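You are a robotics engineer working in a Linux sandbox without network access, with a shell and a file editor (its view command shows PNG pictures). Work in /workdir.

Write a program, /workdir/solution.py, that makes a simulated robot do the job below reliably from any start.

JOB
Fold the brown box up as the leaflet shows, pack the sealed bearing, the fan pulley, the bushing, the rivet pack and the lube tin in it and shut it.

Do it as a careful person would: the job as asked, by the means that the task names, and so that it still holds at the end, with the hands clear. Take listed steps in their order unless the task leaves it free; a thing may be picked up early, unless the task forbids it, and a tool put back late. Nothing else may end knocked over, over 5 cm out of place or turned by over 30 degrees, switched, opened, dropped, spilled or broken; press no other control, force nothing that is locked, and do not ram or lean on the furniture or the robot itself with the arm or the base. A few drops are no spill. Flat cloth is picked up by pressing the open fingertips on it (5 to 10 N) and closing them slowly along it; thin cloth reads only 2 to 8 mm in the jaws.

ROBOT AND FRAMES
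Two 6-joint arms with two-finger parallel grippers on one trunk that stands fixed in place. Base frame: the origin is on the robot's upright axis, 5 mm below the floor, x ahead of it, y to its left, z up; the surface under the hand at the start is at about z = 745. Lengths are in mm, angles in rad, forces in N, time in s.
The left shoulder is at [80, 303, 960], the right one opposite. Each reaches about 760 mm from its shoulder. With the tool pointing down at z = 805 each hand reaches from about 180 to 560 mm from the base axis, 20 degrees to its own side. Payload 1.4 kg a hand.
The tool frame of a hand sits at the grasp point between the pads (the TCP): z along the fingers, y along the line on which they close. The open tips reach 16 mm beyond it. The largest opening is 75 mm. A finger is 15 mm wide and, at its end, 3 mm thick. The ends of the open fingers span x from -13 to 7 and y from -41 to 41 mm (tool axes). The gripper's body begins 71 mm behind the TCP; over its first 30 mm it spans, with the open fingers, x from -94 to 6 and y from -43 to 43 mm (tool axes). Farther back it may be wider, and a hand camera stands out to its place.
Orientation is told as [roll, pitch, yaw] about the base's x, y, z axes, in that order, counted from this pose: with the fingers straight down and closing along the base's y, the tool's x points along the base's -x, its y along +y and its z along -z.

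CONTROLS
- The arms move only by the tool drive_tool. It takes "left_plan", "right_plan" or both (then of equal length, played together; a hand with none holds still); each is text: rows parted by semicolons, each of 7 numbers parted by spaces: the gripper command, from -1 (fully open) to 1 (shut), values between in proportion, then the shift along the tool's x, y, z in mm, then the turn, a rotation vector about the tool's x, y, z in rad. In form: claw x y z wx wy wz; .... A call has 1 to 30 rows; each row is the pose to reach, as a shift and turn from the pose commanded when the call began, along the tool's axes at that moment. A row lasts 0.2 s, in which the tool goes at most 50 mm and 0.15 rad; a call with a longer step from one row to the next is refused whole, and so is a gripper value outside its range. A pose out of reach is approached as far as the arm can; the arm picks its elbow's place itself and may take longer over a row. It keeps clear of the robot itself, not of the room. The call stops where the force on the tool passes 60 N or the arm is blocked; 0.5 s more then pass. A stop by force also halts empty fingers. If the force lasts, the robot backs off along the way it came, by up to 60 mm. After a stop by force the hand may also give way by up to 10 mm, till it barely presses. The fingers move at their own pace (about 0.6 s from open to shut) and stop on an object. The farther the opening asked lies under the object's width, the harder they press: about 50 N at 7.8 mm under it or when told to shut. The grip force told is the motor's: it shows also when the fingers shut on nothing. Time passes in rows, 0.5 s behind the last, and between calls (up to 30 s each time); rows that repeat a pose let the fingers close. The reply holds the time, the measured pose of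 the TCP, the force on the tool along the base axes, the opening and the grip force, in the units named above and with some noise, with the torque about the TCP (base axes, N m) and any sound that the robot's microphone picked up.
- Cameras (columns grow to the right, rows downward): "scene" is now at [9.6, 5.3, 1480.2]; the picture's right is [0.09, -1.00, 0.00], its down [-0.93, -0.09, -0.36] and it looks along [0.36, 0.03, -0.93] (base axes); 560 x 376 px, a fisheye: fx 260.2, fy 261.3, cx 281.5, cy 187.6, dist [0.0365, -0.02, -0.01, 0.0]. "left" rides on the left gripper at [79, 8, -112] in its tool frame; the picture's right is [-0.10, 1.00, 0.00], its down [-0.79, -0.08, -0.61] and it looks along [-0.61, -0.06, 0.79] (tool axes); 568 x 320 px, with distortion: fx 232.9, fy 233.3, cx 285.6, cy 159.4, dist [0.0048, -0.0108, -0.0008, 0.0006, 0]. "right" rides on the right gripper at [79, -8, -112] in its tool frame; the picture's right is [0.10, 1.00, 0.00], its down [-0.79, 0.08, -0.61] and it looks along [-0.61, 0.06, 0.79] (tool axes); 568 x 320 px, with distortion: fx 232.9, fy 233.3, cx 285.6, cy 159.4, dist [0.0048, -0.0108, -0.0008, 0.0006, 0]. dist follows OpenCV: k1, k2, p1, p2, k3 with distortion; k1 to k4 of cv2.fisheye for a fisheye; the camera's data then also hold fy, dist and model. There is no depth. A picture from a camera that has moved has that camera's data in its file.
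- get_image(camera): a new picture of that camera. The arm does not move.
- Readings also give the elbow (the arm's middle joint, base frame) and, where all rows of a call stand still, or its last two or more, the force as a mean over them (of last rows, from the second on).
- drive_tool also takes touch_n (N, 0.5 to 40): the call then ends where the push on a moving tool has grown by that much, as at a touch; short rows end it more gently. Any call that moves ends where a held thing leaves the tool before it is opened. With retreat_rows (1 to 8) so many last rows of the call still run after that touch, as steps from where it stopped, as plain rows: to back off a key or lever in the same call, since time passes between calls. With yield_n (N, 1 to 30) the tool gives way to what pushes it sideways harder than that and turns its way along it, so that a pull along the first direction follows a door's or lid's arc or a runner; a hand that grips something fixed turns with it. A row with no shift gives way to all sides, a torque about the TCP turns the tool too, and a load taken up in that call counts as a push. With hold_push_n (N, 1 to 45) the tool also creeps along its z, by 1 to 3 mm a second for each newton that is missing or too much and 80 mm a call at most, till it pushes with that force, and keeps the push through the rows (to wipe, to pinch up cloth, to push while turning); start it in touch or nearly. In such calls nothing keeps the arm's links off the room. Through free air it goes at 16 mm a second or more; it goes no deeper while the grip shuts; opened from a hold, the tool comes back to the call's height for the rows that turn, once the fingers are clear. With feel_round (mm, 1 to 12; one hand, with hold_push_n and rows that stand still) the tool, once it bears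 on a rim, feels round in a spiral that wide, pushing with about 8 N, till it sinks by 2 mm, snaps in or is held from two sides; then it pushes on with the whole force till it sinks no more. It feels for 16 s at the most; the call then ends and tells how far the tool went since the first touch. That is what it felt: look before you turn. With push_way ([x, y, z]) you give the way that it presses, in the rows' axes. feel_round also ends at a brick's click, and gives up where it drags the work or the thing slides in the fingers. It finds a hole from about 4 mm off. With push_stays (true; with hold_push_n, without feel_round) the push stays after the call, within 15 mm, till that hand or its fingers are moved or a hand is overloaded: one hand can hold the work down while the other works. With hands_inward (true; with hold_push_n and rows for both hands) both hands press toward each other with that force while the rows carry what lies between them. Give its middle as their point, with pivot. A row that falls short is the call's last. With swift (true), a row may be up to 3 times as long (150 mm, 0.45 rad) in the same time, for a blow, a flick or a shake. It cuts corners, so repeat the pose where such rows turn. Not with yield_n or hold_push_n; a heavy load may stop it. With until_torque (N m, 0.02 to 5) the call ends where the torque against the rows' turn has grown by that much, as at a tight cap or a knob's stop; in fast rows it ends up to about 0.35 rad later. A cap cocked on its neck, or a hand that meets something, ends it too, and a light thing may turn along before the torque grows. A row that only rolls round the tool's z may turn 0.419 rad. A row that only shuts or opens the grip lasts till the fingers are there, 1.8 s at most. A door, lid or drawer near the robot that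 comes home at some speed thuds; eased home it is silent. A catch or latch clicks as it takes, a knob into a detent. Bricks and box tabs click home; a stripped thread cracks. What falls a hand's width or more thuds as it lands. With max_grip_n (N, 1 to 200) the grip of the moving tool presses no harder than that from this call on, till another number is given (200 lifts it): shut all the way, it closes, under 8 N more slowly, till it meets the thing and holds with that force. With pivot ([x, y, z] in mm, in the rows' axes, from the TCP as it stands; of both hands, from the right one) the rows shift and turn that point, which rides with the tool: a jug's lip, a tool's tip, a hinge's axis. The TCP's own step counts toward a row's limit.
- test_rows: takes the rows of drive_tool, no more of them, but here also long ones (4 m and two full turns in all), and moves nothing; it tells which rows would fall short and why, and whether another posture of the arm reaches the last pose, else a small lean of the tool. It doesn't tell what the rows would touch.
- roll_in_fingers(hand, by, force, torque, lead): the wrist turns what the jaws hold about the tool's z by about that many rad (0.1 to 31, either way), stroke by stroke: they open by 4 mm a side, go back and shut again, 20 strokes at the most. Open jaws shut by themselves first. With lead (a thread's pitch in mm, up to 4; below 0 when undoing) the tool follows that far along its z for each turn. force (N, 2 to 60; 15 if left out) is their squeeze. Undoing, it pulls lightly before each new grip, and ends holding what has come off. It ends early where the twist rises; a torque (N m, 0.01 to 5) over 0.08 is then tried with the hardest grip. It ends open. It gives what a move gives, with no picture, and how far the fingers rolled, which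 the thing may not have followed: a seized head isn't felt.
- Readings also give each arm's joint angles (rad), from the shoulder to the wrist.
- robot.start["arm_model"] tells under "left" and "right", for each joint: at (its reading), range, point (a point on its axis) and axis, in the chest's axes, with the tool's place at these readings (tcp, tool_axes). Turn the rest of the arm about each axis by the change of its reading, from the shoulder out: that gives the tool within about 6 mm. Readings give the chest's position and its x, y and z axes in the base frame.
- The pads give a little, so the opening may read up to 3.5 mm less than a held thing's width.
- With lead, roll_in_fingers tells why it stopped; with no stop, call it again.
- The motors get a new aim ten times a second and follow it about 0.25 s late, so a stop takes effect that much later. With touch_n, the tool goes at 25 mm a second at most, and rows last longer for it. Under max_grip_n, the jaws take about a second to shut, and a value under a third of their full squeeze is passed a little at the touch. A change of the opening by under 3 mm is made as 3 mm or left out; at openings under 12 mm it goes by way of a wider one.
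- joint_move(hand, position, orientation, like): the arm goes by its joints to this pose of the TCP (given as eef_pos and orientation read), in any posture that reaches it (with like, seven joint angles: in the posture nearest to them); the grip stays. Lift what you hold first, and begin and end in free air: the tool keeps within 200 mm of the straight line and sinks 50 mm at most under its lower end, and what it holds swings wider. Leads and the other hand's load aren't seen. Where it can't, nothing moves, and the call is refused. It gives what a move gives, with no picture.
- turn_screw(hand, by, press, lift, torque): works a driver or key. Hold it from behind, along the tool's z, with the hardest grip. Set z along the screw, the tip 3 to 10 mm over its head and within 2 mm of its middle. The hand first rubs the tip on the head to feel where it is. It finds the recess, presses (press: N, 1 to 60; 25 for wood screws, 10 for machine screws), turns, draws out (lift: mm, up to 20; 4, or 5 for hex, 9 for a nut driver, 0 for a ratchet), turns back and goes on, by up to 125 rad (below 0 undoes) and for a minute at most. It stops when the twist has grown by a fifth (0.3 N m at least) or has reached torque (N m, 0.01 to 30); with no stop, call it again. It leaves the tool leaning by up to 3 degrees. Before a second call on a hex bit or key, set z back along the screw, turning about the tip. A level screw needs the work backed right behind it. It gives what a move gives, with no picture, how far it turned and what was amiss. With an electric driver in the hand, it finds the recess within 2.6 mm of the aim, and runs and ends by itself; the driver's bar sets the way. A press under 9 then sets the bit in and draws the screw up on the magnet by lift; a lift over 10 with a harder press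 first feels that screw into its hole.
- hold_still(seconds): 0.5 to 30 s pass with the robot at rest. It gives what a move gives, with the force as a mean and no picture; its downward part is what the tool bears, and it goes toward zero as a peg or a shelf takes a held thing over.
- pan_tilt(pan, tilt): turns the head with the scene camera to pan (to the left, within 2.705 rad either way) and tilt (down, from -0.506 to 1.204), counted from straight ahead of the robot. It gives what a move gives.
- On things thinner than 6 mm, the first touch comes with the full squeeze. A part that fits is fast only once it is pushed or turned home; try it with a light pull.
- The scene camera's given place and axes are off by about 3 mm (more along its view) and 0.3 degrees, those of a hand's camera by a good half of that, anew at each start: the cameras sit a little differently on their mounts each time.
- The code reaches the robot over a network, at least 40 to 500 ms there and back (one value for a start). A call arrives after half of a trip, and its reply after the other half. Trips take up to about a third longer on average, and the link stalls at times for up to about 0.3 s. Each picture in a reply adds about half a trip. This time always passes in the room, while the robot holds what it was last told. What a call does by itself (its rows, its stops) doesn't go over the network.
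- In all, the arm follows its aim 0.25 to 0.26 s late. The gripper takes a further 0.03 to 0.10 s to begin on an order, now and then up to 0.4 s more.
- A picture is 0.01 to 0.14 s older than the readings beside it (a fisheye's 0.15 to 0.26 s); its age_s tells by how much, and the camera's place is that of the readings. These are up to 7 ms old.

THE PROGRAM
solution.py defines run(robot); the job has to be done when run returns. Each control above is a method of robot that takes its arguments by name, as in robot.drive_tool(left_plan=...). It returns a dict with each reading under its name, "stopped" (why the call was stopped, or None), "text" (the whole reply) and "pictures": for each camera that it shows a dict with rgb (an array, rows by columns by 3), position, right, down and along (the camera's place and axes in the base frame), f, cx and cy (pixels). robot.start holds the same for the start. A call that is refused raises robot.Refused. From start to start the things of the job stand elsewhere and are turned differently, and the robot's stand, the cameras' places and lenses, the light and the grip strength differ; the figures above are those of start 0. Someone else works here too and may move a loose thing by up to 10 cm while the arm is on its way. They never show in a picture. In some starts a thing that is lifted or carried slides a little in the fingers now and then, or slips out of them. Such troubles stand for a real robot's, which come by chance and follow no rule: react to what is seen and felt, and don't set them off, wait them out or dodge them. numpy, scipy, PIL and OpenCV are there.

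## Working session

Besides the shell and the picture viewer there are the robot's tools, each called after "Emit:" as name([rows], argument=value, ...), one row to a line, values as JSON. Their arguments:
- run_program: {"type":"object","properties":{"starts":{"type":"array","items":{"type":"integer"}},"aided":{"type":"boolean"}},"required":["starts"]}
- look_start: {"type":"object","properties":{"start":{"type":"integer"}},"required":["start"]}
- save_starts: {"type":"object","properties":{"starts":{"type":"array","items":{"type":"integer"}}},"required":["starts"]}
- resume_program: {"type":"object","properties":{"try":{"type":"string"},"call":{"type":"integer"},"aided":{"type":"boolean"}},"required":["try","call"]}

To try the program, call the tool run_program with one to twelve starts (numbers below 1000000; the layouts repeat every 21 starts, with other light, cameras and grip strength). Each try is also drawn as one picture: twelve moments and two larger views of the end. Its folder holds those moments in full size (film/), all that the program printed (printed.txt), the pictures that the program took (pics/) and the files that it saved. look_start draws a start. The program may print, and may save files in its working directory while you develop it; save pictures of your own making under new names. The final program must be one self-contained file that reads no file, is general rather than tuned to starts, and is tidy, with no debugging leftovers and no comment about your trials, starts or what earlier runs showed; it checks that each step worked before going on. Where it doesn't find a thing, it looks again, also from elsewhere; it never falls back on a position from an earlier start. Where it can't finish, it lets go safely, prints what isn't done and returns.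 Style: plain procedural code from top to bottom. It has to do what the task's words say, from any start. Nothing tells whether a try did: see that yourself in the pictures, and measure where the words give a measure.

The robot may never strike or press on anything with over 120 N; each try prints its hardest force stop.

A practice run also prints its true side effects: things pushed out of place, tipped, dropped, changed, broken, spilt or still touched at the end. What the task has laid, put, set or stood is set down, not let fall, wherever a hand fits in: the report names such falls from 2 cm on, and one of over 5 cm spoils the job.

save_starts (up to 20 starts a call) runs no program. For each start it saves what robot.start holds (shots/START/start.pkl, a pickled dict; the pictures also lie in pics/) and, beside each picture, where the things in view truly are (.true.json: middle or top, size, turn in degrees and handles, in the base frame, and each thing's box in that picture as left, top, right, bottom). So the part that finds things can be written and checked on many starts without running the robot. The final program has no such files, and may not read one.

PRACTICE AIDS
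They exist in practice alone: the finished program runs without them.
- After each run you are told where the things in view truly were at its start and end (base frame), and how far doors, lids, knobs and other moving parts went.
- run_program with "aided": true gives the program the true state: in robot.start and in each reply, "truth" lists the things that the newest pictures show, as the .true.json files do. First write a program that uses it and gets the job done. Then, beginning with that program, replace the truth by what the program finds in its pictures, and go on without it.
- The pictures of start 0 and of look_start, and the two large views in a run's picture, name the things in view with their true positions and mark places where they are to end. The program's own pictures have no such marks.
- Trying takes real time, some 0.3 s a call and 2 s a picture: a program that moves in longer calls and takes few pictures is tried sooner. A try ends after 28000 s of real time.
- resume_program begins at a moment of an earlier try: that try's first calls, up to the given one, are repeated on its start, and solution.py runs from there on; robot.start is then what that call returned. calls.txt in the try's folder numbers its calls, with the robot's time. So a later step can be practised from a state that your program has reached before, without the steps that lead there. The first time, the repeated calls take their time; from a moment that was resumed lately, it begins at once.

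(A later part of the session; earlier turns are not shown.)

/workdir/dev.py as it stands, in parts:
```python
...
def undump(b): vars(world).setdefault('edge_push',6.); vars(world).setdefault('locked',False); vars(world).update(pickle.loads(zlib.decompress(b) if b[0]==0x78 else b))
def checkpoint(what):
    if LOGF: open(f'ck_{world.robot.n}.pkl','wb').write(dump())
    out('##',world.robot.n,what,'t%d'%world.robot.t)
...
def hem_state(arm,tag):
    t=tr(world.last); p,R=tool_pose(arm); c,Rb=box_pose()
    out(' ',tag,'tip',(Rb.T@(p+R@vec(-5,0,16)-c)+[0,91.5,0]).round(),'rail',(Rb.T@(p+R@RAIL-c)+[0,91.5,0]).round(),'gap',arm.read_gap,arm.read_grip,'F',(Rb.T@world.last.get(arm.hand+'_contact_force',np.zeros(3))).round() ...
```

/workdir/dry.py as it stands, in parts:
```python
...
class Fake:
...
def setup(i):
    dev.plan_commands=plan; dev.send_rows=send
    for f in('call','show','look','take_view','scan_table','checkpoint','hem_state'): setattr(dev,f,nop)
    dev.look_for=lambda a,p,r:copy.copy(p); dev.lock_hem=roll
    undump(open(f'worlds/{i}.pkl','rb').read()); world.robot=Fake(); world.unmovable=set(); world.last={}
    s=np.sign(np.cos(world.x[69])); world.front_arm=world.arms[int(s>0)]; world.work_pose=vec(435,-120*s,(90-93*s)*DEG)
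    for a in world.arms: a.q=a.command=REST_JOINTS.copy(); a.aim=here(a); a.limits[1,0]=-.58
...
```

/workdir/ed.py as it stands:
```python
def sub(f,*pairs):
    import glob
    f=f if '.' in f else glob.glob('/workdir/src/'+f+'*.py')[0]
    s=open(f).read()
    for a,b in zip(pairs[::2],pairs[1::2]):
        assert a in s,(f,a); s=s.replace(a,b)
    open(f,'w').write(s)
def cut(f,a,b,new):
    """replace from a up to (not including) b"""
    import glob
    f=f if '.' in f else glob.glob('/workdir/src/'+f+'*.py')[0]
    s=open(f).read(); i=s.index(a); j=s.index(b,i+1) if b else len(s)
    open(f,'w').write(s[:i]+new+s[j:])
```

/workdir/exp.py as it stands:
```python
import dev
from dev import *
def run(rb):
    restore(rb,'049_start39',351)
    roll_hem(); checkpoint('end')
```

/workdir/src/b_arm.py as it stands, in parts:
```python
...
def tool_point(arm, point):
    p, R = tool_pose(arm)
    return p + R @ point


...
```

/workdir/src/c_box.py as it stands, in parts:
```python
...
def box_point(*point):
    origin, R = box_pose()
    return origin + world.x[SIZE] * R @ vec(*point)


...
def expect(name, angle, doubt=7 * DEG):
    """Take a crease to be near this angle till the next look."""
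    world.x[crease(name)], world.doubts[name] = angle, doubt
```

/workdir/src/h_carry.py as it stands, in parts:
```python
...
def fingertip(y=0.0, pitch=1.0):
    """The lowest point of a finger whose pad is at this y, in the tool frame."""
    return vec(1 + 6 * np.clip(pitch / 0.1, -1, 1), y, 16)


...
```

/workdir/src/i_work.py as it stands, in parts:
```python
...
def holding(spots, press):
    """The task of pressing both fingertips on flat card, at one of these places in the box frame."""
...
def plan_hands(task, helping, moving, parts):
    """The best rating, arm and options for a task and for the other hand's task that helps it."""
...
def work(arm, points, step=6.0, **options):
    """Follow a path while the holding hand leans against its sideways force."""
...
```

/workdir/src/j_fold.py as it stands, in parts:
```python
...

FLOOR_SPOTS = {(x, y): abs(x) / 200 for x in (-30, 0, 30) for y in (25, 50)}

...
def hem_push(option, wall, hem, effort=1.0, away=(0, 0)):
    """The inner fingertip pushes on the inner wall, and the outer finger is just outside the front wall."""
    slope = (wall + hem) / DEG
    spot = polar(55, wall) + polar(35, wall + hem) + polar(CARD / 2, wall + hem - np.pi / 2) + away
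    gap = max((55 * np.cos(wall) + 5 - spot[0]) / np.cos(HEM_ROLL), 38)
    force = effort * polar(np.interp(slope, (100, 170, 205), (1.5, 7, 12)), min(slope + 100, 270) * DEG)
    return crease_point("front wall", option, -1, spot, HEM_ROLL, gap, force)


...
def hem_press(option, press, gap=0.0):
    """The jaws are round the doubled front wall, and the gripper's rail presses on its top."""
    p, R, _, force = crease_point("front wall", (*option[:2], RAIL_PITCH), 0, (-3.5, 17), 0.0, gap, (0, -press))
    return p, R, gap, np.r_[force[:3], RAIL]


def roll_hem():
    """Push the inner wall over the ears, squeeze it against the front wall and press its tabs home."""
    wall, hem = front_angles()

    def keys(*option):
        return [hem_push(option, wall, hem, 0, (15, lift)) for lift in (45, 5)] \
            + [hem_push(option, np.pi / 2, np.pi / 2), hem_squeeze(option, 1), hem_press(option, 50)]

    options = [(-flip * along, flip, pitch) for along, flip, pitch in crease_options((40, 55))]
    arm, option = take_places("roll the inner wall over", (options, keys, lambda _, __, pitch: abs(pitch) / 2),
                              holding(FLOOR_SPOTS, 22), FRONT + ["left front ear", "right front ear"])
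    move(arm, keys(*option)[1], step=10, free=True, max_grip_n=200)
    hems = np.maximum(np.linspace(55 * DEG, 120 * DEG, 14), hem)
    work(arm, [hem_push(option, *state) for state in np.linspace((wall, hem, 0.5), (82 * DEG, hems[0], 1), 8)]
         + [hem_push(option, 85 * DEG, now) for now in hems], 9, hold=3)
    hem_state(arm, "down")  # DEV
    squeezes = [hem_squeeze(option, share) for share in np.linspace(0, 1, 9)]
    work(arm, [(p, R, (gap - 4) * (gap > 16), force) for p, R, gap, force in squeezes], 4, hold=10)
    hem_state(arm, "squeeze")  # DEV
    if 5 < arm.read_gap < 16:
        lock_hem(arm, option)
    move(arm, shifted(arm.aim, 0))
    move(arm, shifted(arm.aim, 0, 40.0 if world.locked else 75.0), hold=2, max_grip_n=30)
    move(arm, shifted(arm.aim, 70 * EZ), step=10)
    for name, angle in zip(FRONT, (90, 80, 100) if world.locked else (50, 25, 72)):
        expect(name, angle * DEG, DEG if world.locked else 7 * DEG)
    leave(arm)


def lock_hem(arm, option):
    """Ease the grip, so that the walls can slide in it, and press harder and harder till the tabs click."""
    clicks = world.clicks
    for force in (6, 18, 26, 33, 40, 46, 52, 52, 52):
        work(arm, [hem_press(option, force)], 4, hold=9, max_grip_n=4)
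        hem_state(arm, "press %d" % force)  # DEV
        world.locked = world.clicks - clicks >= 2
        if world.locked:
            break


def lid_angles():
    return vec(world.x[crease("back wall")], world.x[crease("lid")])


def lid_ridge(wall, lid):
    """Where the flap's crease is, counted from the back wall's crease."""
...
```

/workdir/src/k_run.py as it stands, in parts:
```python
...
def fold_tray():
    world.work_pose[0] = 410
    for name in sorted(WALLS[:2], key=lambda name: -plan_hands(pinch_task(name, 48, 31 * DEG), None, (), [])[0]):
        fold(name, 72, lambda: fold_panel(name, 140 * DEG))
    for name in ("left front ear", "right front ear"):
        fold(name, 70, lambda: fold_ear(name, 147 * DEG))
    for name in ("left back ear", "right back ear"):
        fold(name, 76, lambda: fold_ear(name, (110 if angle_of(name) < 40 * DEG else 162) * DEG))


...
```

```bash
cd /workdir && cat > t7.py <<'E'
import dry,time
from dry import *
setup(3); undump(open('runs/049_start39/ck_351.pkl','rb').read()); world.robot=Fake()
def tp(what,task,helping,moving):
    for sl in (slice(0,5),slice(0,4),slice(0,3),slice(4,5)):
      for sp in (FLOOR_SPOTS,{(x,70):0 for x in(-30,0,30)},{(x,115):0 for x in(-30,0,30)}):
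        t=(task[0],lambda *o:task[1](*o)[sl],task[2]); r=plan_hands(t,holding(sp,22),moving,[]); print(sl,round(r[0],2),np.round(r[2],2).tolist(),np.round(r[3],2).tolist())
    sys.exit()
dev.take_places=tp
t=time.time(); dev.roll_hem(); print(time.time()-t)
E
python t7.py
```

```text
slice(0, 5, None) 1.8 [40.0, -1.0, 0.0] [0.0, 50.0, 0.0, 0.61]
slice(0, 5, None) 2.39 [40.0, -1.0, 0.0] [-30.0, 70.0, 0.52, 0.61]
slice(0, 5, None) 3.0 [55.0, -1.0, 0.0] [-30.0, 115.0, 2.09, 0.26]
slice(0, 4, None) 2.22 [40.0, -1.0, -0.17] [-30.0, 50.0, 0.52, 0.61]
slice(0, 4, None) 2.67 [40.0, -1.0, -0.17] [0.0, 70.0, 1.05, 0.61]
slice(0, 4, None) 3.0 [40.0, -1.0, 0.0] [-30.0, 115.0, 2.09, 0.26]
slice(0, 3, None) 2.82 [40.0, -1.0, 0.0] [-30.0, 25.0, 0.0, 0.61]
slice(0, 3, None) 3.0 [40.0, -1.0, 0.0] [-30.0, 70.0, 1.05, 0.26]
slice(0, 3, None) 3.0 [40.0, -1.0, 0.0] [-30.0, 115.0, 2.09, 0.26]
slice(4, 5, None) 2.17 [40.0, -1.0, 0.0] [-30.0, 50.0, 0.52, 0.61]
slice(4, 5, None) 2.52 [55.0, -1.0, 0.0] [0.0, 70.0, 2.09, 0.26]
slice(4, 5, None) 3.0 [55.0, -1.0, 0.0] [-30.0, 115.0, 2.09, 0.26]
```

```bash
cd /workdir && python - <<'E'
from ed import *
sub('j_fold','''FLOOR_SPOTS = {(x, y): abs(x) / 200 for x in (-30, 0, 30) for y in (25, 50)}''','''FLOOR_SPOTS = {(x, y): abs(x) / 400 + 0.25 * (y > 90) for x in (-30, 0, 30) for y in (25, 50, 70, 115)}''',
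'''         + [hem_push(option, 85 * DEG, now) for now in hems], 9, hold=3)
''','''         , 9); hem_state(arm, "up"); work(arm, []  # DEV
         + [hem_push(option, 85 * DEG, now) for now in hems], 9, hold=3)
''')
E
```

```text
(no output)
```

Emit:
resume_program(try="049_start39", call=351, aided=true)

```text
start 39: the program ran to its end; ended at 824 s after 27 calls; force stops 0; side effects: none; picture: runs/064_start39/film.png
truly, at the start (base frame, mm): brown box middle [380.0, -100.0, 742.0], turned 5.0 degrees; sealed bearing middle [631.0, -260.0, 748.0], turned 115.0 degrees; brown box inside top [380.0, -98.0, 743.0], turned 5.0 degrees; fan pulley middle [410.0, -363.0, 751.0], turned 34.0 degrees; bushing middle [295.0, -346.0, 749.0], turned -121.0 degrees; rivet pack middle [462.0, 314.0, 750.0], turned -128.0 degrees; lube tin middle [443.0, 445.0, 750.0], turned -180.0 degrees; brown box lid middle [361.0, 125.0, 742.0], turned to 0.0 degrees (shut 90.0, open 0.0); brown box left lid wing middle [246.0, 119.0, 742.0], turned to 0.0 degrees (shut 90.0, open 0.0); brown box back wall middle [371.0, 15.0, 742.0], turned to -0.0 degrees (shut 90.0, open 0.0); brown box left back ear middle [246.0, 4.0, 742.0], turned to 0.0 degrees (shut 90.0, open 0.0); brown box lid flap middle [352.0, 231.0, 742.0], turned to 0.0 degrees (shut 90.0, open 0.0); brown box right lid wing middle [476.0, 138.0, 742.0], turned to 0.0 degrees (shut 90.0, open 0.0); brown box right back ear middle [496.0, 25.0, 742.0], turned to 0.0 degrees (shut 90.0, open 0.0); brown box left side middle [255.0, -111.0, 742.0], turned to 0.0 degrees (shut 90.0, open 0.0); brown box right side middle [506.0, -90.0, 742.0], turned to 0.0 degrees (shut 90.0, open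 0.0)
truly, at the end (base frame, mm): brown box middle [425.0, -108.0, 742.0], turned -2.0 degrees; sealed bearing middle [631.0, -260.0, 748.0], turned 115.0 degrees; brown box inside top [425.0, -107.0, 743.0], turned -2.0 degrees; fan pulley middle [410.0, -363.0, 751.0], turned 34.0 degrees; bushing middle [295.0, -346.0, 749.0], turned -121.0 degrees; rivet pack middle [462.0, 314.0, 750.0], turned -128.0 degrees; lube tin middle [443.0, 445.0, 750.0], turned -180.0 degrees; brown box left front ear middle [345.0, -198.0, 769.0], turned to 81.8 degrees (shut 90.0, open 0.0); brown box wall top middle [420.0, -229.0, 783.0], turned to 41.5 degrees (shut 90.0, open 0.0); brown box inner wall middle [421.0, -206.0, 793.0], turned to 70.1 degrees (shut 90.0, open 0.0); brown box left lid wing middle [319.0, 126.0, 742.0], turned to 0.0 degrees (shut 90.0, open 0.0); brown box left side middle [320.0, -104.0, 766.0], turned to 82.8 degrees (shut 90.0, open 0.0); brown box front wall middle [420.0, -215.0, 761.0], turned to 51.9 degrees (shut 90.0, open 0.0); brown box lid flap middle [438.0, 224.0, 742.0], turned to 0.1 degrees (shut 90.0, open 0.0); brown box right front ear middle [497.0, -203.0, 770.0], turned to 84.2 degrees (shut 90.0, open 0.0); brown box lid middle [434.0, 118.0, 742.0], turned to -0.0 degrees (shut 90.0, open 0.0)
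truly, parts that move: brown box lid turns from 90 (shut) to 0 (open) degrees: 0 at the start, 0 to 0 on the way, -0 at the end; brown box left lid wing turns from 90 (shut) to 0 (open) degrees: 0 at the start, 0 to 0 on the way, 0 at the end; brown box back wall turns from 90 (shut) to 0 (open) degrees: -0 at the start, -0 to -0 on the way, 0 at the end; brown box left back ear turns from 90 (shut) to 0 (open) degrees: 0 at the start, 0 to 90.4 on the way, 90.4 at the end; brown box lid flap turns from 90 (shut) to 0 (open) degrees: 0 at the start, 0 to 0.1 on the way, 0.1 at the end; brown box right lid wing turns from 90 (shut) to 0 (open) degrees: 0 at the start, 0 to 0.3 on the way, 0.3 at the end; brown box right back ear turns from 90 (shut) to 0 (open) degrees: 0 at the start, 0 to 93.8 on the way, 93.8 at the end; brown box left side turns from 90 (shut) to 0 (open) degrees: 0 at the start, 0 to 88.3 on the way, 82.8 at the end
```

```bash
cd /workdir && cat runs/064*/log.txt
```

```text
plan roll the inner wall over r [55.0,-1.0,0.0] [0.0,115.0,1.0,0.3] 0.7
L356 0.88 Ls77 Rs78(81) Lfe84(81) Rfe86 Lbe87(90) Rbe93 F48(45) T0(4) I19 @427,-117,-2 err3,-9,0,0
 up tip [-49. 1. 68.] rail [30. -39. 140.] gap 38.6 0.1 F [-1. -2. 3.] [90.7,7.9,24.3,76.2] (424.0,-108.0,742.0,-2.0,0)
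 down tip [-49. 9. 39.] rail [30. -30. 111.] gap 43.2 3.6 F [-1. -0. 17.] [90.8,14.2,91.9,80.3] (424.0,-108.0,742.0,-2.0,0)
 squeeze tip [-49. 10. 33.] rail [31. 7. 115.] gap 13.0 34.5 F [-3. 1. 18.] [90.4,34.8,124.9,86.6] (424.0,-108.0,742.0,-2.0,0)
 press 6 tip [-49. 10. 24.] rail [58. 6. 61.] gap 14.0 4.5 F [0. 0. 8.] [90.4,43.8,122.6,87.3] (424.0,-108.0,742.0,-2.0,0)
 press 18 tip [-50. 11. 22.] rail [57. 8. 58.] gap 14.0 4.7 F [3. 2. 18.] [90.4,45.3,121.9,87.4] (424.0,-108.0,742.0,-2.0,0)
 press 26 tip [-51. 10. 19.] rail [57. 8. 56.] gap 13.5 2.9 F [3. 1. 24.] [90.0,51.5,118.2,87.6] (424.0,-108.0,742.0,-2.0,0)
 press 33 tip [-52. 9. 14.] rail [55. 8. 51.] gap 13.5 1.9 F [-1. 2. 29.] [89.2,72.5,99.7,88.3] (424.0,-108.0,742.0,-2.0,0)
 press 40 tip [-52. 8. 13.] rail [56. 6. 50.] gap 13.5 3.0 F [-4. 2. 37.] [89.2,72.7,99.5,88.3] (424.0,-108.0,742.0,-2.0,0)
 press 46 tip [-52. 8. 13.] rail [56. 6. 50.] gap 13.5 2.7 F [-2. 1. 38.] [89.1,72.8,99.3,88.3] (424.0,-108.0,742.0,-2.0,0)
 press 52 tip [-52. 8. 13.] rail [55. 7. 49.] gap 13.5 2.1 F [-3. 0. 41.] [89.1,72.9,99.1,88.3] (424.0,-108.0,742.0,-2.0,0)
 press 52 tip [-52. 8. 13.] rail [55. 7. 49.] gap 13.5 2.6 F [-3. 1. 40.] [89.1,73.0,98.9,88.3] (424.0,-108.0,742.0,-2.0,0)
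 press 52 tip [-52. 8. 13.] rail [55. 7. 49.] gap 13.5 2.4 F [-3. 1. 41.] [89.1,73.1,98.8,88.3] (424.0,-108.0,742.0,-2.0,0)
L378 0.93 Ls77(83) Rfe86 F50 T27(42) I90(70) @429,-113,-2 err4,-5,0,0
## 378 end t823
```

```bash
cd /workdir && python - <<'E'
from ed import *
sub('j_fold','''    gap = max((55 * np.cos(wall) + 5 - spot[0]) / np.cos(HEM_ROLL), 38)
''','''    gap = np.interp(slope, (180, 200), (42, 35))
''','''    hem_state(arm, "down")  # DEV
''','''    for effort in (1.4, 1.8):
        hem_state(arm, "down")  # DEV
        if tool_point(arm, fingertip(0, option[2]))[2] > box_point(0, 0, 35)[2]:
            work(arm, [hem_push(option, 85 * DEG, hems[-1], effort)], hold=4)
    hem_state(arm, "down")  # DEV
''','''         , 9); hem_state(arm, "up"); work(arm, []  # DEV
''','','5 < arm.read_gap < 16','5 < arm.read_gap < 21')
cut('j_fold','def lock_hem(','def lid_angles(','''def lock_hem(arm, option):
    """Squeeze the walls together, ease the grip so that they can slide in it, and press till the tabs click."""
    clicks = world.clicks
    work(arm, [hem_press(option, 6)], 4, hold=2, max_grip_n=4)
    for _ in range(3):
        work(arm, [hem_press(option, 4)], hold=9, max_grip_n=200)
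        hem_state(arm, "tight")  # DEV
        for force in (14, 26, 36, 45, 54, 54):
            work(arm, [hem_press(option, force)], hold=9, max_grip_n=4)
            hem_state(arm, "press %d" % force)  # DEV
            if world.clicks - clicks >= 2:
                world.locked = True
                return


''')
E
```

```text
(no output)
```

Emit:
resume_program(try="049_start39", call=351, aided=true)

```text
start 39: the program ran to its end; ended at 816 s after 25 calls; force stops 0; side effects: none; picture: runs/065_start39/film.png
truly, at the start (base frame, mm): brown box middle [380.0, -100.0, 742.0], turned 5.0 degrees; sealed bearing middle [631.0, -260.0, 748.0], turned 115.0 degrees; brown box inside top [380.0, -98.0, 743.0], turned 5.0 degrees; fan pulley middle [410.0, -363.0, 751.0], turned 34.0 degrees; bushing middle [295.0, -346.0, 749.0], turned -121.0 degrees; rivet pack middle [462.0, 314.0, 750.0], turned -128.0 degrees; lube tin middle [443.0, 445.0, 750.0], turned -180.0 degrees; brown box lid middle [361.0, 125.0, 742.0], turned to 0.0 degrees (shut 90.0, open 0.0); brown box left lid wing middle [246.0, 119.0, 742.0], turned to 0.0 degrees (shut 90.0, open 0.0); brown box back wall middle [371.0, 15.0, 742.0], turned to -0.0 degrees (shut 90.0, open 0.0); brown box left back ear middle [246.0, 4.0, 742.0], turned to 0.0 degrees (shut 90.0, open 0.0); brown box lid flap middle [352.0, 231.0, 742.0], turned to 0.0 degrees (shut 90.0, open 0.0); brown box right lid wing middle [476.0, 138.0, 742.0], turned to 0.0 degrees (shut 90.0, open 0.0); brown box right back ear middle [496.0, 25.0, 742.0], turned to 0.0 degrees (shut 90.0, open 0.0); brown box left side middle [255.0, -111.0, 742.0], turned to 0.0 degrees (shut 90.0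, open 0.0); brown box right side middle [506.0, -90.0, 742.0], turned to 0.0 degrees (shut 90.0, open 0.0)
truly, at the end (base frame, mm): brown box middle [426.0, -109.0, 742.0], turned -2.0 degrees; sealed bearing middle [631.0, -260.0, 748.0], turned 115.0 degrees; brown box inside top [426.0, -107.0, 743.0], turned -2.0 degrees; fan pulley middle [410.0, -363.0, 751.0], turned 34.0 degrees; bushing middle [295.0, -346.0, 749.0], turned -121.0 degrees; rivet pack middle [462.0, 314.0, 750.0], turned -128.0 degrees; lube tin middle [443.0, 445.0, 750.0], turned -180.0 degrees; brown box wall top middle [423.0, -197.0, 790.0], turned to 83.8 degrees (shut 90.0, open 0.0); brown box left lid wing middle [317.0, 124.0, 742.0], turned to 0.0 degrees (shut 90.0, open 0.0); brown box left side middle [324.0, -106.0, 766.0], turned to 89.0 degrees (shut 90.0, open 0.0); brown box front wall middle [423.0, -201.0, 766.0], turned to 89.4 degrees (shut 90.0, open 0.0); brown box inner wall middle [424.0, -194.0, 767.0], turned to 95.3 degrees (shut 90.0, open 0.0); brown box lid flap middle [436.0, 223.0, 742.0], turned to 0.1 degrees (shut 90.0, open 0.0); brown box lid middle [433.0, 117.0, 742.0], turned to 0.0 degrees (shut 90.0, open 0.0); brown box left back ear middle [354.0, -19.0, 766.0], turned to 90.4 degrees (shut 90.0, open 0.0); brown box right side middle [528.0, -112.0, 766.0], turned to 89.0 degrees (shut 90.0, open 0.0)
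truly, parts that move: brown box lid turns from 90 (shut) to 0 (open) degrees: 0 at the start, 0 to 0 on the way, 0 at the end; brown box left lid wing turns from 90 (shut) to 0 (open) degrees: 0 at the start, 0 to 0 on the way, 0 at the end; brown box back wall turns from 90 (shut) to 0 (open) degrees: -0 at the start, -0 to -0 on the way, -0 at the end; brown box left back ear turns from 90 (shut) to 0 (open) degrees: 0 at the start, 0 to 90.4 on the way, 90.4 at the end; brown box lid flap turns from 90 (shut) to 0 (open) degrees: 0 at the start, 0 to 0.1 on the way, 0.1 at the end; brown box right lid wing turns from 90 (shut) to 0 (open) degrees: 0 at the start, 0 to 0.3 on the way, 0.3 at the end; brown box right back ear turns from 90 (shut) to 0 (open) degrees: 0 at the start, 0 to 93.8 on the way, 93.8 at the end; brown box left side turns from 90 (shut) to 0 (open) degrees: 0 at the start, 0 to 89 on the way, 89 at the end
```

```bash
cd /workdir && cat runs/065*/log.txt
```

```text
plan roll the inner wall over r [55.0,-1.0,0.0] [0.0,115.0,1.0,0.3] 0.7
L356 0.88 Ls77 Rs78(81) Lfe84(81) Rfe86 Lbe87(90) Rbe93 F48(45) T0(4) I19 @426,-117,-2 err2,-9,0,0
 down tip [-49. 15. 39.] rail [31. -26. 109.] gap 34.3 3.1 F [-0. -1. 14.] [90.8,14.5,93.1,80.6] (424.0,-108.0,742.0,-2.0,0)
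 down tip [-49. 16. 36.] rail [30. -24. 107.] gap 34.8 4.8 F [-1. 2. 19.] [90.7,15.2,100.9,81.6] (424.0,-108.0,742.0,-2.0,0)
 down tip [-49. 13. 33.] rail [30. -26. 105.] gap 35.1 6.0 F [-2. 4. 20.] [90.6,17.8,106.6,82.7] (424.0,-108.0,742.0,-2.0,0)
 squeeze tip [-48. 7. 22.] rail [31. 6. 105.] gap 8.1 49.0 F [-1. 2. 12.] [90.6,56.9,122.3,87.6] (424.0,-108.0,742.0,-2.0,0)
 tight tip [-48. 6. 20.] rail [59. 6. 59.] gap 8.4 51.5 F [-8. 2. 6.] [90.5,59.7,119.7,88.0] (426.0,-109.0,742.0,-2.0,0)
 press 14 tip [-48. 5. 19.] rail [59. 6. 58.] gap 8.9 6.4 F [1. -0. 15.] [90.5,60.5,118.8,88.0] (426.0,-109.0,742.0,-2.0,0)
 press 26 tip [-49. 5. 16.] rail [58. 6. 55.] gap 9.2 6.6 F [1. -0. 25.] [90.0,68.8,111.1,88.3] (426.0,-109.0,742.0,-2.0,0)
HEARD heard: click,click
 press 36 tip [-51. 4. 11.] rail [57. 5. 49.] gap 9.5 4.9 F [3. 1. 33.] [89.5,84.7,95.8,88.9] (426.0,-109.0,742.0,-2.0,0)
L376 0.88 Ls77(89) Rs78(89) Lfe84(90) Rfe86(90) F87 T80(84) I100(95) @431,-115,-1
## 376 end t815
```

```bash
cd /workdir && python - <<'E'
from ed import *
sub('j_fold','''    for name, angle in zip(FRONT, (90, 80, 100) if world.locked else (50, 25, 72)):
        expect(name, angle * DEG, DEG if world.locked else 7 * DEG)
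''','''    for name, angle in zip(FRONT + FRONT_EARS + WALLS[:2], (90, 82, 98, 90, 90, 89, 89) if world.locked else (50, 25, 72)):
        expect(name, angle * DEG, DEG if world.locked else 7 * DEG)
''','FRONT + ["left front ear", "right front ear"])','FRONT + FRONT_EARS)')
sub('c_box','LID = [','FRONT_EARS = ["left front ear", "right front ear"]\nLID = [')
sub('k_run','("left front ear", "right front ear")','FRONT_EARS')
open('exp.py','w').write('''import dev
from dev import *
def run(rb): dev.run(rb); checkpoint('end')
''')
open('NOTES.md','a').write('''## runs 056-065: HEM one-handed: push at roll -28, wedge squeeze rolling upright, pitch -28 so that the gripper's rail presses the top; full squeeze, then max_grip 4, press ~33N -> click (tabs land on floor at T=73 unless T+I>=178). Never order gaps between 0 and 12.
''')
E
cat mkworlds.py; (python dry.py 0 1 2 3 4 13 > /tmp/d1.txt 2>&1 & python dry.py 5 6 7 8 9 10 19 > /tmp/d2.txt 2>&1; wait); cat /tmp/d1.txt /tmp/d2.txt
```

```text
"""worlds/N.pkl: furniture from pictures, things from truth"""
from data import *
import dev
os.makedirs('worlds',exist_ok=True)
for d in sorted(glob.glob('runs/04[6-9]*')+glob.glob('runs/05*')):
    i=int(d.split('start')[1])%21
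    if os.path.exists(f'worlds/{i}.pkl'): continue
    _,T0=shot(i); V=[]
    for n,v,T in run_views(d):
        V.append(v)
        if len(V)==2: break
    T={**T0,**T}; b=T['brown box']; world.x[BOX]=*b['centre'],b['yaw']*DEG
    print(i,end=' '); find_furniture(*room_map(V))
    world.parts={n:SimpleNamespace(name=n,centre=vec(*T[n]['centre'][:2],table_height()+PARTS[n][0][2]/2),size=PARTS[n][0],yaw=T[n]['yaw']*DEG) for n in NAMES}
    world.doubts,world.mistakes,world.packed,world.tray_ready={},[],set(),False
    world.unmovable=set(); vars(world).pop('open_view',0)
    open(f'worlds/{i}.pkl','wb').write(dump())
Still running in the background as job /tmp/bash_jobs.1000/d1f34497e097 (pid 8581).
```

```bash
cat /tmp/d1.txt /tmp/d2.txt
```

```text
0 r0.7 @410,-120,-3 park:rl r0.6 r1.0 r1.0 r0.4 l0.8 l0.1 r0.4 | r1.0 r0.7 r0.7 | l0.8 l0.5 l1.0 @435,-120,-13 l0.7 @435,-120,-3 l-0.1 | pack:br pack:rl ^172 pack:ll pack:fr pack:sr | | calls 389 cpu 116
1 r0.9 @410,120,183 park:rl park:ll l0.6 l1.0 l1.0 r0.1 l0.4 l0.4 r0.8 | l1.0 l0.7 l0.7 | r0.5 r0.8 r1.0 r0.4 r-0.1 | pack:br ^222 pack:sr ^222 pack:fr pack:rl pack:ll | | calls 381 cpu 86
2 l1.0 @385,-80,-3 r0.8 r0.5 r1.0 r0.5 l0.8 l0.4 r0.4 | r0.7 r0.6 @435,-120,-3 r0.6 | l0.9 @410,-80,-3 l0.7 l1.0 l0.5 l-0.1 | @450,-120,-3 pack:br pack:rl ^172 pack:ll drag drag pack:fr pack:sr | | calls 391 cpu 84
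3 r0.8 @385,-80,-3 park:fr park:br r0.8 r0.5 r1.0 r0.5 l0.8 l0.4 r0.4 | r1.0 r0.7 @435,-120,-3 r0.7 | l0.9 @410,-80,-3 l0.7 l1.0 l0.5 l-0.1 | @450,-120,-3 pack:br ^122 pack:ll drag ^172 pack:rl pack:sr pack:fr | | calls 407 cpu 91
4 r1.0 r0.9 @435,80,173 park:rl l0.7 l1.0 r0.4 @410,0,173 r0.7 l0.7 @435,80,173 l1.0 | l1.0 @460,0,183 l0.8 @435,80,192 l0.7 | @435,120,173 r0.9 r1.0 r1.0 @435,80,183 r0.6 r-0.1 | pack:br ^172 pack:fr ^172 pack:sr drag pack:ll pack:rl | | calls 418 cpu 97
13 l1.0 @410,-120,-3 park:sr park:br r0.6 r1.0 r1.0 r0.4 l0.8 @385,-80,6 l0.7 @410,-160,-3 r0.7 | r1.0 @435,-120,-3 r0.7 r0.6 | l0.9 @410,-80,-3 l0.7 l1.0 l0.5 l-0.1 | @450,-120,-3 pack:br pack:rl ^122 pack:ll drag pack:fr pack:sr | | calls 424 cpu 98
5 l0.8 @410,-120,6 park:br r0.4 r1.0 r1.0 @410,-40,-3 r0.7 l0.8 l0.4 l0.4 | @435,-120,-3 r0.5 park:sr r0.8 r0.7 | l0.9 @410,-80,-3 l0.7 l1.0 l0.5 l-0.1 | @450,-120,-3 pack:br ^122 pack:ll ^122 pack:rl pack:fr pack:sr | | calls 411 cpu 92
6 r0.4 @410,-120,-3 park:fr r0.6 r1.0 r1.0 r0.4 l0.8 @385,-80,6 l0.7 @385,-120,-3 r0.7 | @435,-120,-3 r1.0 r0.7 r0.7 | l0.9 @410,-80,-3 l0.7 l1.0 l0.5 l-0.1 | @450,-120,-3 pack:br ^122 pack:ll ^122 pack:rl pack:sr pack:fr | | calls 408 cpu 92
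7 r1.0 @410,-120,-3 park:rl r0.6 r1.0 r1.0 r0.4 l0.8 @385,-80,6 l0.7 @385,-120,-3 r0.7 | @435,-120,-3 r1.0 r0.8 r0.7 | l0.9 @410,-80,-3 l0.7 l1.0 l0.5 l-0.3 | @450,-120,-3 pack:br pack:rl ^122 pack:ll pack:fr pack:sr | | calls 407 cpu 90
8 r0.9 @410,-120,-3 park:ll r0.6 r1.0 r1.0 r0.4 l0.8 l0.1 r0.4 | r1.0 r0.7 r0.7 | l0.8 l0.5 l0.5 park:rl l0.4 l-0.1 | pack:br pack:rl ^282 pack:ll pack:sr pack:fr | | calls 381 cpu 83
9 l0.9 @410,80,17 park:rl l0.9 @435,-120,6 park:sr r1.0 r0.7 @460,-80,-3 r0.7 l0.8 @410,-40,6 l0.7 l0.4 | @460,-120,-3 r1.0 r0.6 @435,-120,-3 r0.6 | l0.9 @460,-120,6 l0.6 l1.0 @435,-80,-3 l0.6 l-0.1 | drag drag pack:br ^172 pack:ll pack:rl pack:fr pack:sr | | calls 439 cpu 88
10 r0.6 @435,-200,-32 @410,-320,-23 r0.9 r1.0 r1.0 @485,-360,6 r0.7 r1.0 @435,-360,-13 r0.7 r0.7 | r1.0 !fold the front wall: the arms have no room to raise the front wall EXC Failed('could not fold the front wall')  calls 163 cpu 31
```

Emit:
run_program(starts=[43,49,39,32,33], aided=true)

```text
start 43: the program ran to its end; ended at 1395 s after 649 calls; force stops 0; side effects: none; picture: runs/066_start43/film.png
truly, at the start (base frame, mm): brown box middle [468.0, -57.0, 733.0], turned 175.0 degrees; brown box inside top [468.0, -58.0, 735.0], turned 175.0 degrees; fan pulley middle [220.0, -195.0, 743.0], turned -76.0 degrees; bushing middle [302.0, -420.0, 740.0], turned 161.0 degrees; rivet pack middle [491.0, 331.0, 743.0], turned -155.0 degrees; lube tin middle [322.0, 203.0, 742.0], turned -17.0 degrees; brown box right lid wing middle [334.0, -276.0, 733.0], turned to 0.0 degrees (shut 90.0, open 0.0); brown box right back ear middle [334.0, -161.0, 733.0], turned to 0.0 degrees (shut 90.0, open 0.0); brown box lid middle [450.0, -282.0, 733.0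], turned to 0.0 degrees (shut 90.0, open 0.0); brown box back wall middle [459.0, -172.0, 733.0], turned to -0.0 degrees (shut 90.0, open 0.0); brown box right side middle [343.0, -46.0, 733.0], turned to 0.0 degrees (shut 90.0, open 0.0); brown box lid flap middle [441.0, -388.0, 733.0], turned to 0.0 degrees (shut 90.0, open 0.0); brown box left lid wing middle [565.0, -295.0, 733.0], turned to 0.0 degrees (shut 90.0, open 0.0); brown box left back ear middle [584.0, -182.0, 733.0], turned to 0.0 degrees (shut 90.0, open 0.0); brown box right front ear middle [353.0, 71.0, 733.0], turned to -0.0 degrees (shut 90.0, open 0.0); brown box left side middle [594.0, -67.0, 733.0], turned to 0.0 degrees (shut 90.0, open 0.0)
truly, at the end (base frame, mm): brown box middle [417.0, 122.0, 733.0], turned -176.0 degrees; sealed bearing middle [705.0, -386.0, 740.0], turned 6.0 degrees; brown box inside top [417.0, 120.0, 735.0], turned -176.0 degrees; fan pulley middle [220.0, -195.0, 743.0], turned -76.0 degrees; bushing middle [418.0, 108.0, 743.0], turned -95.0 degrees; rivet pack middle [552.0, 398.0, 743.0], turned 180.0 degrees; lube tin middle [373.0, 423.0, 743.0], turned 74.0 degrees; brown box wall top middle [411.0, 210.0, 782.0], turned to 75.9 degrees (shut 90.0, open 0.0); brown box lid flap middle [432.0, -115.0, 914.0], turned to 56.5 degrees (shut 90.0, open 0.0); brown box right lid wing middle [332.0, -57.0, 845.0], turned to 92.9 degrees (shut 90.0, open 0.0); brown box right side middle [315.0, 115.0, 758.0], turned to 88.7 degrees (shut 90.0, open 0.0); brown box front wall middle [411.0, 213.0, 758.0], turned to 89.6 degrees (shut 90.0, open 0.0); brown box inner wall middle [412.0, 206.0, 760.0], turned to 103.0 degrees (shut 90.0, open 0.0); brown box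 lid middle [429.0, -63.0, 830.0], turned to 6.7 degrees (shut 90.0, open 0.0); brown box right back ear middle [348.0, 28.0, 758.0], turned to 89.4 degrees (shut 90.0, open 0.0); brown box left side middle [519.0, 128.0, 758.0], turned to 88.7 degrees (shut 90.0, open 0.0)
truly, parts that move: brown box right lid wing turns from 90 (shut) to 0 (open) degrees: 0 at the start, 0 to 156.4 on the way, 92.9 at the end; brown box right back ear turns from 90 (shut) to 0 (open) degrees: 0 at the start, -6.8 to 154.2 on the way, 89.4 at the end; brown box lid turns from 90 (shut) to 0 (open) degrees: 0 at the start, -0.4 to 18.7 on the way, 6.7 at the end; brown box back wall turns from 90 (shut) to 0 (open) degrees: -0 at the start, -1.1 to 41.8 on the way, 41.8 at the end; brown box right side turns from 90 (shut) to 0 (open) degrees: 0 at the start, 0 to 137.8 on the way, 88.7 at the end; brown box lid flap turns from 90 (shut) to 0 (open) degrees: 0 at the start, 0 to 97.1 on the way, 56.5 at the end; brown box left lid wing turns from 90 (shut) to 0 (open) degrees: 0 at the start, 0 to 156.1 on the way, 92.4 at the end; brown box left back ear turns from 90 (shut) to 0 (open) degrees: 0 at the start, -2.2 to 158.2 on the way, 93.2 at the end
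pack the bushing: the bushing slipped from the jaws
pack the sealed bearing: the sealed bearing is not where it was seen
Stopped, not found: sealed bearing. Not done: packing the parts, shutting the box.

start 49: the program ran to its end; ended at 2221 s after 904 calls; force stops 0; side effects: none; picture: runs/066_start49/film.png
truly, at the start (base frame, mm): brown box middle [455.0, -88.0, 734.0], turned -21.0 degrees; sealed bearing middle [279.0, -386.0, 741.0], turned 58.0 degrees; brown box inside top [456.0, -86.0, 736.0], turned -21.0 degrees; fan pulley middle [470.0, -399.0, 743.0], turned 59.0 degrees; bushing middle [198.0, -451.0, 741.0], turned 135.0 degrees; rivet pack middle [345.0, 198.0, 743.0], turned 91.0 degrees; lube tin middle [466.0, 329.0, 742.0], turned 138.0 degrees; brown box inner wall middle [394.0, -246.0, 734.0], turned to 0.0 degrees (shut 90.0, open 0.0); brown box wall top middle [404.0, -221.0, 734.0], turned to -0.0 degrees (shut 90.0, open 0.0); brown box front wall middle [413.0, -196.0, 734.0], turned to -0.0 degrees (shut 90.0, open 0.0); brown box left side middle [338.0, -43.0, 734.0], turned to 0.0 degrees (shut 90.0, open 0.0); brown box left back ear middle [380.0, 65.0, 734.0], turned to 0.0 degrees (shut 90.0, open 0.0); brown box right front ear middle [530.0, -243.0, 734.0], turned to -0.0 degrees (shut 90.0, open 0.0); brown box left front ear middle [296.0, -152.0, 734.0], turned to -0.0 degrees (shut 90.0, open 0.0); brown box left lid wing middle [430.0, 168.0, 734.0], turned to 0.0 degrees (shut 90.0, open 0.0); brown box back wall middle [497.0, 20.0, 734.0], turned to -0.0 degrees (shut 90.0, open 0.0)
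truly, at the end (base frame, mm): brown box middle [437.0, -113.0, 734.0], turned -3.0 degrees; sealed bearing middle [279.0, -386.0, 741.0], turned 58.0 degrees; brown box inside top [437.0, -112.0, 736.0], turned -3.0 degrees; fan pulley middle [480.0, -72.0, 746.0], turned -157.0 degrees; bushing middle [465.0, -131.0, 744.0], turned 0.0 degrees; rivet pack middle [389.0, -65.0, 746.0], turned 90.0 degrees; lube tin middle [392.0, -148.0, 745.0], turned -177.0 degrees; brown box left lid wing middle [350.0, 63.0, 847.0], turned to 89.0 degrees (shut 90.0, open 0.0); brown box lid flap middle [450.0, 119.0, 917.0], turned to 58.4 degrees (shut 90.0, open 0.0); brown box wall top middle [432.0, -202.0, 783.0], turned to 79.2 degrees (shut 90.0, open 0.0); brown box left side middle [336.0, -108.0, 758.0], turned to 90.6 degrees (shut 90.0, open 0.0); brown box front wall middle [432.0, -205.0, 758.0], turned to 89.5 degrees (shut 90.0, open 0.0); brown box inner wall middle [432.0, -198.0, 760.0], turned to 99.8 degrees (shut 90.0, open 0.0); brown box lid middle [448.0, 69.0, 832.0], turned to 8.0 degrees (shut 90.0, open 0.0); brown box left back ear middle [368.0, -21.0, 758.0], turned to 89.8 degrees (shut 90.0, open 0.0); brown box right lid wing middle [544.0, 52.0, 847.0], turned to 90.0 degrees (shut 90.0, open 0.0)
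truly, parts that move: brown box inner wall turns from 90 (shut) to 0 (open) degrees: 0 at the start, 0 to 119.5 on the way, 99.8 at the end; brown box wall top turns from 90 (shut) to 0 (open) degrees: -0 at the start, -0.2 to 80.9 on the way, 79.2 at the end; brown box front wall turns from 90 (shut) to 0 (open) degrees: -0 at the start, -0.2 to 93.9 on the way, 89.5 at the end; brown box left side turns from 90 (shut) to 0 (open) degrees: 0 at the start, 0 to 137.2 on the way, 90.6 at the end; brown box left back ear turns from 90 (shut) to 0 (open) degrees: 0 at the start, -5.5 to 151.6 on the way, 89.8 at the end; brown box right front ear turns from 90 (shut) to 0 (open) degrees: -0 at the start, -0.9 to 145.4 on the way, 89.6 at the end; brown box left front ear turns from 90 (shut) to 0 (open) degrees: -0 at the start, -5.6 to 138.8 on the way, 89.6 at the end; brown box left lid wing turns from 90 (shut) to 0 (open) degrees: 0 at the start, 0 to 150.1 on the way, 89 at the end
pack the fan pulley: not found: fan pulley
Stopped, not found: fan pulley. Not done: packing the parts, shutting the box.

start 39: the program ran to its end; ended at 1542 s after 717 calls; force stops 0; side effects: none; picture: runs/066_start39/film.png
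truly, at the start (base frame, mm): brown box middle [380.0, -100.0, 742.0], turned 5.0 degrees; sealed bearing middle [631.0, -260.0, 748.0], turned 115.0 degrees; brown box inside top [380.0, -98.0, 743.0], turned 5.0 degrees; fan pulley middle [410.0, -363.0, 751.0], turned 34.0 degrees; bushing middle [295.0, -346.0, 749.0], turned -121.0 degrees; rivet pack middle [462.0, 314.0, 750.0], turned -128.0 degrees; lube tin middle [443.0, 445.0, 750.0], turned -180.0 degrees; brown box lid middle [361.0, 125.0, 742.0], turned to 0.0 degrees (shut 90.0, open 0.0); brown box left lid wing middle [246.0, 119.0, 742.0], turned to 0.0 degrees (shut 90.0, open 0.0); brown box back wall middle [371.0, 15.0, 742.0], turned to -0.0 degrees (shut 90.0, open 0.0); brown box left back ear middle [246.0, 4.0, 742.0], turned to 0.0 degrees (shut 90.0, open 0.0); brown box lid flap middle [352.0, 231.0, 742.0], turned to 0.0 degrees (shut 90.0, open 0.0); brown box right lid wing middle [476.0, 138.0, 742.0], turned to 0.0 degrees (shut 90.0, open 0.0); brown box right back ear middle [496.0, 25.0, 742.0], turned to 0.0 degrees (shut 90.0, open 0.0); brown box left side middle [255.0, -111.0, 742.0], turned to 0.0 degrees (shut 90.0, open 0.0); brown box right side middle [506.0, -90.0, 742.0], turned to 0.0 degrees (shut 90.0, open 0.0)
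truly, at the end (base frame, mm): brown box left side middle [335.0, -132.0, 766.0], turned to 90.2 degrees (shut 90.0, open 0.0); brown box left lid wing middle [339.0, -129.0, 772.0], turned to 89.8 degrees (shut 90.0, open 0.0); brown box wall top middle [433.0, -224.0, 790.0], turned to 80.2 degrees (shut 90.0, open 0.0); brown box front wall middle [433.0, -228.0, 766.0], turned to 89.5 degrees (shut 90.0, open 0.0); brown box lid flap middle [433.0, -216.0, 771.0], turned to 87.3 degrees (shut 90.0, open 0.0); brown box inner wall middle [433.0, -221.0, 767.0], turned to 98.9 degrees (shut 90.0, open 0.0); brown box lid middle [436.0, -129.0, 790.0], turned to 92.3 degrees (shut 90.0, open 0.0); brown box left back ear middle [365.0, -45.0, 766.0], turned to 89.4 degrees (shut 90.0, open 0.0); brown box back wall middle [439.0, -43.0, 766.0], turned to 87.3 degrees (shut 90.0, open 0.0); brown box right side middle [538.0, -139.0, 766.0], turned to 89.4 degrees (shut 90.0, open 0.0)
truly, parts that move: brown box lid turns from 90 (shut) to 0 (open) degrees: 0 at the start, -0.6 to 92.3 on the way, 92.3 at the end; brown box left lid wing turns from 90 (shut) to 0 (open) degrees: 0 at the start, 0 to 151.4 on the way, 89.8 at the end; brown box back wall turns from 90 (shut) to 0 (open) degrees: -0 at the start, -3.7 to 90.6 on the way, 87.3 at the end; brown box left back ear turns from 90 (shut) to 0 (open) degrees: 0 at the start, -7 to 154.1 on the way, 89.4 at the end; brown box lid flap turns from 90 (shut) to 0 (open) degrees: 0 at the start, 0 to 121 on the way, 87.3 at the end; brown box right lid wing turns from 90 (shut) to 0 (open) degrees: 0 at the start, 0 to 154.7 on the way, 91.8 at the end; brown box right back ear turns from 90 (shut) to 0 (open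) degrees: 0 at the start, -13.2 to 155.3 on the way, 91.3 at the end; brown box left side turns from 90 (shut) to 0 (open) degrees: 0 at the start, 0 to 137.9 on the way, 90.2 at the end

start 32: the program ran to its end; ended at 1773 s after 733 calls; force stops 0; side effects: none; picture: runs/066_start32/film.png
truly, at the start (base frame, mm): brown box middle [486.0, 3.0, 733.0], turned -29.0 degrees; sealed bearing middle [430.0, -250.0, 740.0], turned 78.0 degrees; brown box inside top [486.0, 4.0, 734.0], turned -29.0 degrees; fan pulley middle [700.0, -196.0, 742.0], turned -52.0 degrees; bushing middle [605.0, -289.0, 741.0], turned -5.0 degrees; rivet pack middle [562.0, 475.0, 741.0], turned 5.0 degrees; lube tin middle [412.0, 323.0, 742.0], turned 74.0 degrees; brown box left back ear middle [433.0, 164.0, 733.0], turned to 0.0 degrees (shut 90.0, open 0.0); brown box left side middle [376.0, 64.0, 733.0], turned to 0.0 degrees (shut 90.0, open 0.0); brown box left lid wing middle [497.0, 259.0, 733.0], turned to 0.0 degrees (shut 90.0, open 0.0); brown box back wall middle [542.0, 103.0, 733.0], turned to -0.0 degrees (shut 90.0, open 0.0); brown box left front ear middle [319.0, -38.0, 733.0], turned to -0.0 degrees (shut 90.0, open 0.0); brown box lid middle [596.0, 200.0, 733.0], turned to 0.0 degrees (shut 90.0, open 0.0); brown box front wall middle [429.0, -98.0, 733.0], turned to -0.0 degrees (shut 90.0, open 0.0); brown box lid flap middle [648.0, 292.0, 733.0], turned to 0.0 degrees (shut 90.0, open 0.0); brown box wall top middle [416.0, -122.0, 733.0], turned to -0.0 degrees (shut 90.0, open 0.0)
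truly, at the end (base frame, mm): brown box middle [412.0, -111.0, 733.0], turned -3.0 degrees; sealed bearing middle [450.0, -69.0, 743.0], turned -144.0 degrees; brown box inside top [412.0, -110.0, 734.0], turned -3.0 degrees; fan pulley middle [451.0, -153.0, 745.0], turned 22.0 degrees; bushing middle [410.0, -104.0, 744.0], turned 85.0 degrees; rivet pack middle [366.0, -145.0, 744.0], turned -15.0 degrees; lube tin middle [371.0, -59.0, 745.0], turned 89.0 degrees; brown box wall top middle [408.0, -200.0, 782.0], turned to 78.9 degrees (shut 90.0, open 0.0); brown box front wall middle [408.0, -203.0, 757.0], turned to 89.5 degrees (shut 90.0, open 0.0); brown box inner wall middle [408.0, -196.0, 759.0], turned to 100.1 degrees (shut 90.0, open 0.0); brown box left side middle [311.0, -107.0, 757.0], turned to 90.1 degrees (shut 90.0, open 0.0); brown box lid flap middle [423.0, 121.0, 917.0], turned to 55.6 degrees (shut 90.0, open 0.0); brown box left lid wing middle [324.0, 63.0, 846.0], turned to 93.5 degrees (shut 90.0, open 0.0); brown box lid middle [421.0, 71.0, 831.0], turned to 8.4 degrees (shut 90.0, open 0.0); brown box left back ear middle [342.0, -20.0, 757.0], turned to 90.7 degrees (shut 90.0, open 0.0); brown box right side middle [514.0, -116.0, 757.0], turned to 88.7 degrees (shut 90.0, open 0.0)
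truly, parts that move: brown box left back ear turns from 90 (shut) to 0 (open) degrees: 0 at the start, -10.5 to 155.1 on the way, 90.7 at the end; brown box left side turns from 90 (shut) to 0 (open) degrees: 0 at the start, 0 to 139.5 on the way, 90.1 at the end; brown box left lid wing turns from 90 (shut) to 0 (open) degrees: 0 at the start, 0 to 157.3 on the way, 93.5 at the end; brown box back wall turns from 90 (shut) to 0 (open) degrees: -0 at the start, -0.2 to 90.6 on the way, 41.8 at the end; brown box left front ear turns from 90 (shut) to 0 (open) degrees: -0 at the start, -0 to 142.5 on the way, 89.6 at the end; brown box lid turns from 90 (shut) to 0 (open) degrees: 0 at the start, -0.4 to 21.8 on the way, 8.4 at the end; brown box front wall turns from 90 (shut) to 0 (open) degrees: -0 at the start, -0.1 to 91.1 on the way, 89.5 at the end; brown box lid flap turns from 90 (shut) to 0 (open) degrees: 0 at the start, 0 to 98.8 on the way, 55.6 at the end
pack the sealed bearing: not found: sealed bearing
Stopped, not found: sealed bearing. Not done: packing the parts, shutting the box.

start 33: the program ran to its end; ended at 443 s after 240 calls; force stops 1, the hardest at 60 N; side effects: spares box right side is still touched; spares box right back ear is still touched; picture: runs/066_start33/film.png
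truly, at the start (base frame, mm): brown box middle [493.0, -16.0, 743.0], turned -3.0 degrees; sealed bearing middle [505.0, -449.0, 749.0], turned 55.0 degrees; brown box inside top [494.0, -14.0, 744.0], turned -3.0 degrees; fan pulley middle [439.0, -295.0, 751.0], turned -106.0 degrees; bushing middle [341.0, -214.0, 750.0], turned -82.0 degrees; rivet pack middle [702.0, 296.0, 752.0], turned -25.0 degrees; lube tin middle [451.0, 383.0, 751.0], turned 164.0 degrees; brown box left front ear middle [362.0, -126.0, 743.0], turned to -0.0 degrees (shut 90.0, open 0.0); brown box inner wall middle [484.0, -186.0, 743.0], turned to 0.0 degrees (shut 90.0, open 0.0); brown box wall top middle [485.0, -159.0, 743.0], turned to -0.0 degrees (shut 90.0, open 0.0); brown box front wall middle [487.0, -131.0, 743.0], turned to -0.0 degrees (shut 90.0, open 0.0); brown box left side middle [368.0, -9.0, 743.0], turned to 0.0 degrees (shut 90.0, open 0.0); brown box left lid wing middle [391.0, 220.0, 743.0], turned to 0.0 degrees (shut 90.0, open 0.0); brown box lid flap middle [512.0, 316.0, 743.0], turned to 0.0 degrees (shut 90.0, open 0.0); brown box right front ear middle [612.0, -140.0, 743.0], turned to -0.0 degrees (shut 90.0, open 0.0); brown box left back ear middle [375.0, 106.0, 743.0], turned to 0.0 degrees (shut 90.0, open 0.0)
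truly, at the end (base frame, mm): brown box middle [272.0, 0.0, 94.0], turned -153.0 degrees; sealed bearing middle [505.0, -449.0, 749.0], turned 55.0 degrees; fan pulley middle [371.0, -466.0, 751.0], turned -105.0 degrees; rivet pack middle [702.0, 296.0, 752.0], turned -25.0 degrees; lube tin middle [451.0, 383.0, 751.0], turned 164.0 degrees
truly, parts that move: brown box left front ear turns from 90 (shut) to 0 (open) degrees: -0 at the start, -9.2 to 0.1 on the way, 0.1 at the end; brown box inner wall turns from 90 (shut) to 0 (open) degrees: 0 at the start, 0 to 0 on the way, 0 at the end; brown box wall top turns from 90 (shut) to 0 (open) degrees: -0 at the start, -0 to -0 on the way, -0 at the end; brown box front wall turns from 90 (shut) to 0 (open) degrees: -0 at the start, -0 to 0.4 on the way, 0 at the end; brown box left side turns from 90 (shut) to 0 (open) degrees: 0 at the start, 0 to 138.9 on the way, 81.4 at the end; brown box left lid wing turns from 90 (shut) to 0 (open) degrees: 0 at the start, 0 to 0 on the way, 0 at the end; brown box lid flap turns from 90 (shut) to 0 (open) degrees: 0 at the start, 0 to 0 on the way, 0 at the end; brown box right front ear turns from 90 (shut) to 0 (open) degrees: -0 at the start, -0 to 0.4 on the way, 0.3 at the end
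fold the right side: the box does not look as it should
fold the right side: no arm has room to slide the box
fold the right side: no arm has room to slide the box
fold the right side: no arm has room to slide the box
fold the right side: no arm has room to slide the box
fold the right side: no arm has room to slide the box
Stopped, could not fold the right side. Not done: folding the sides and ears, folding the front wall, folding the back wall and lid, packing the parts, shutting the box.
```

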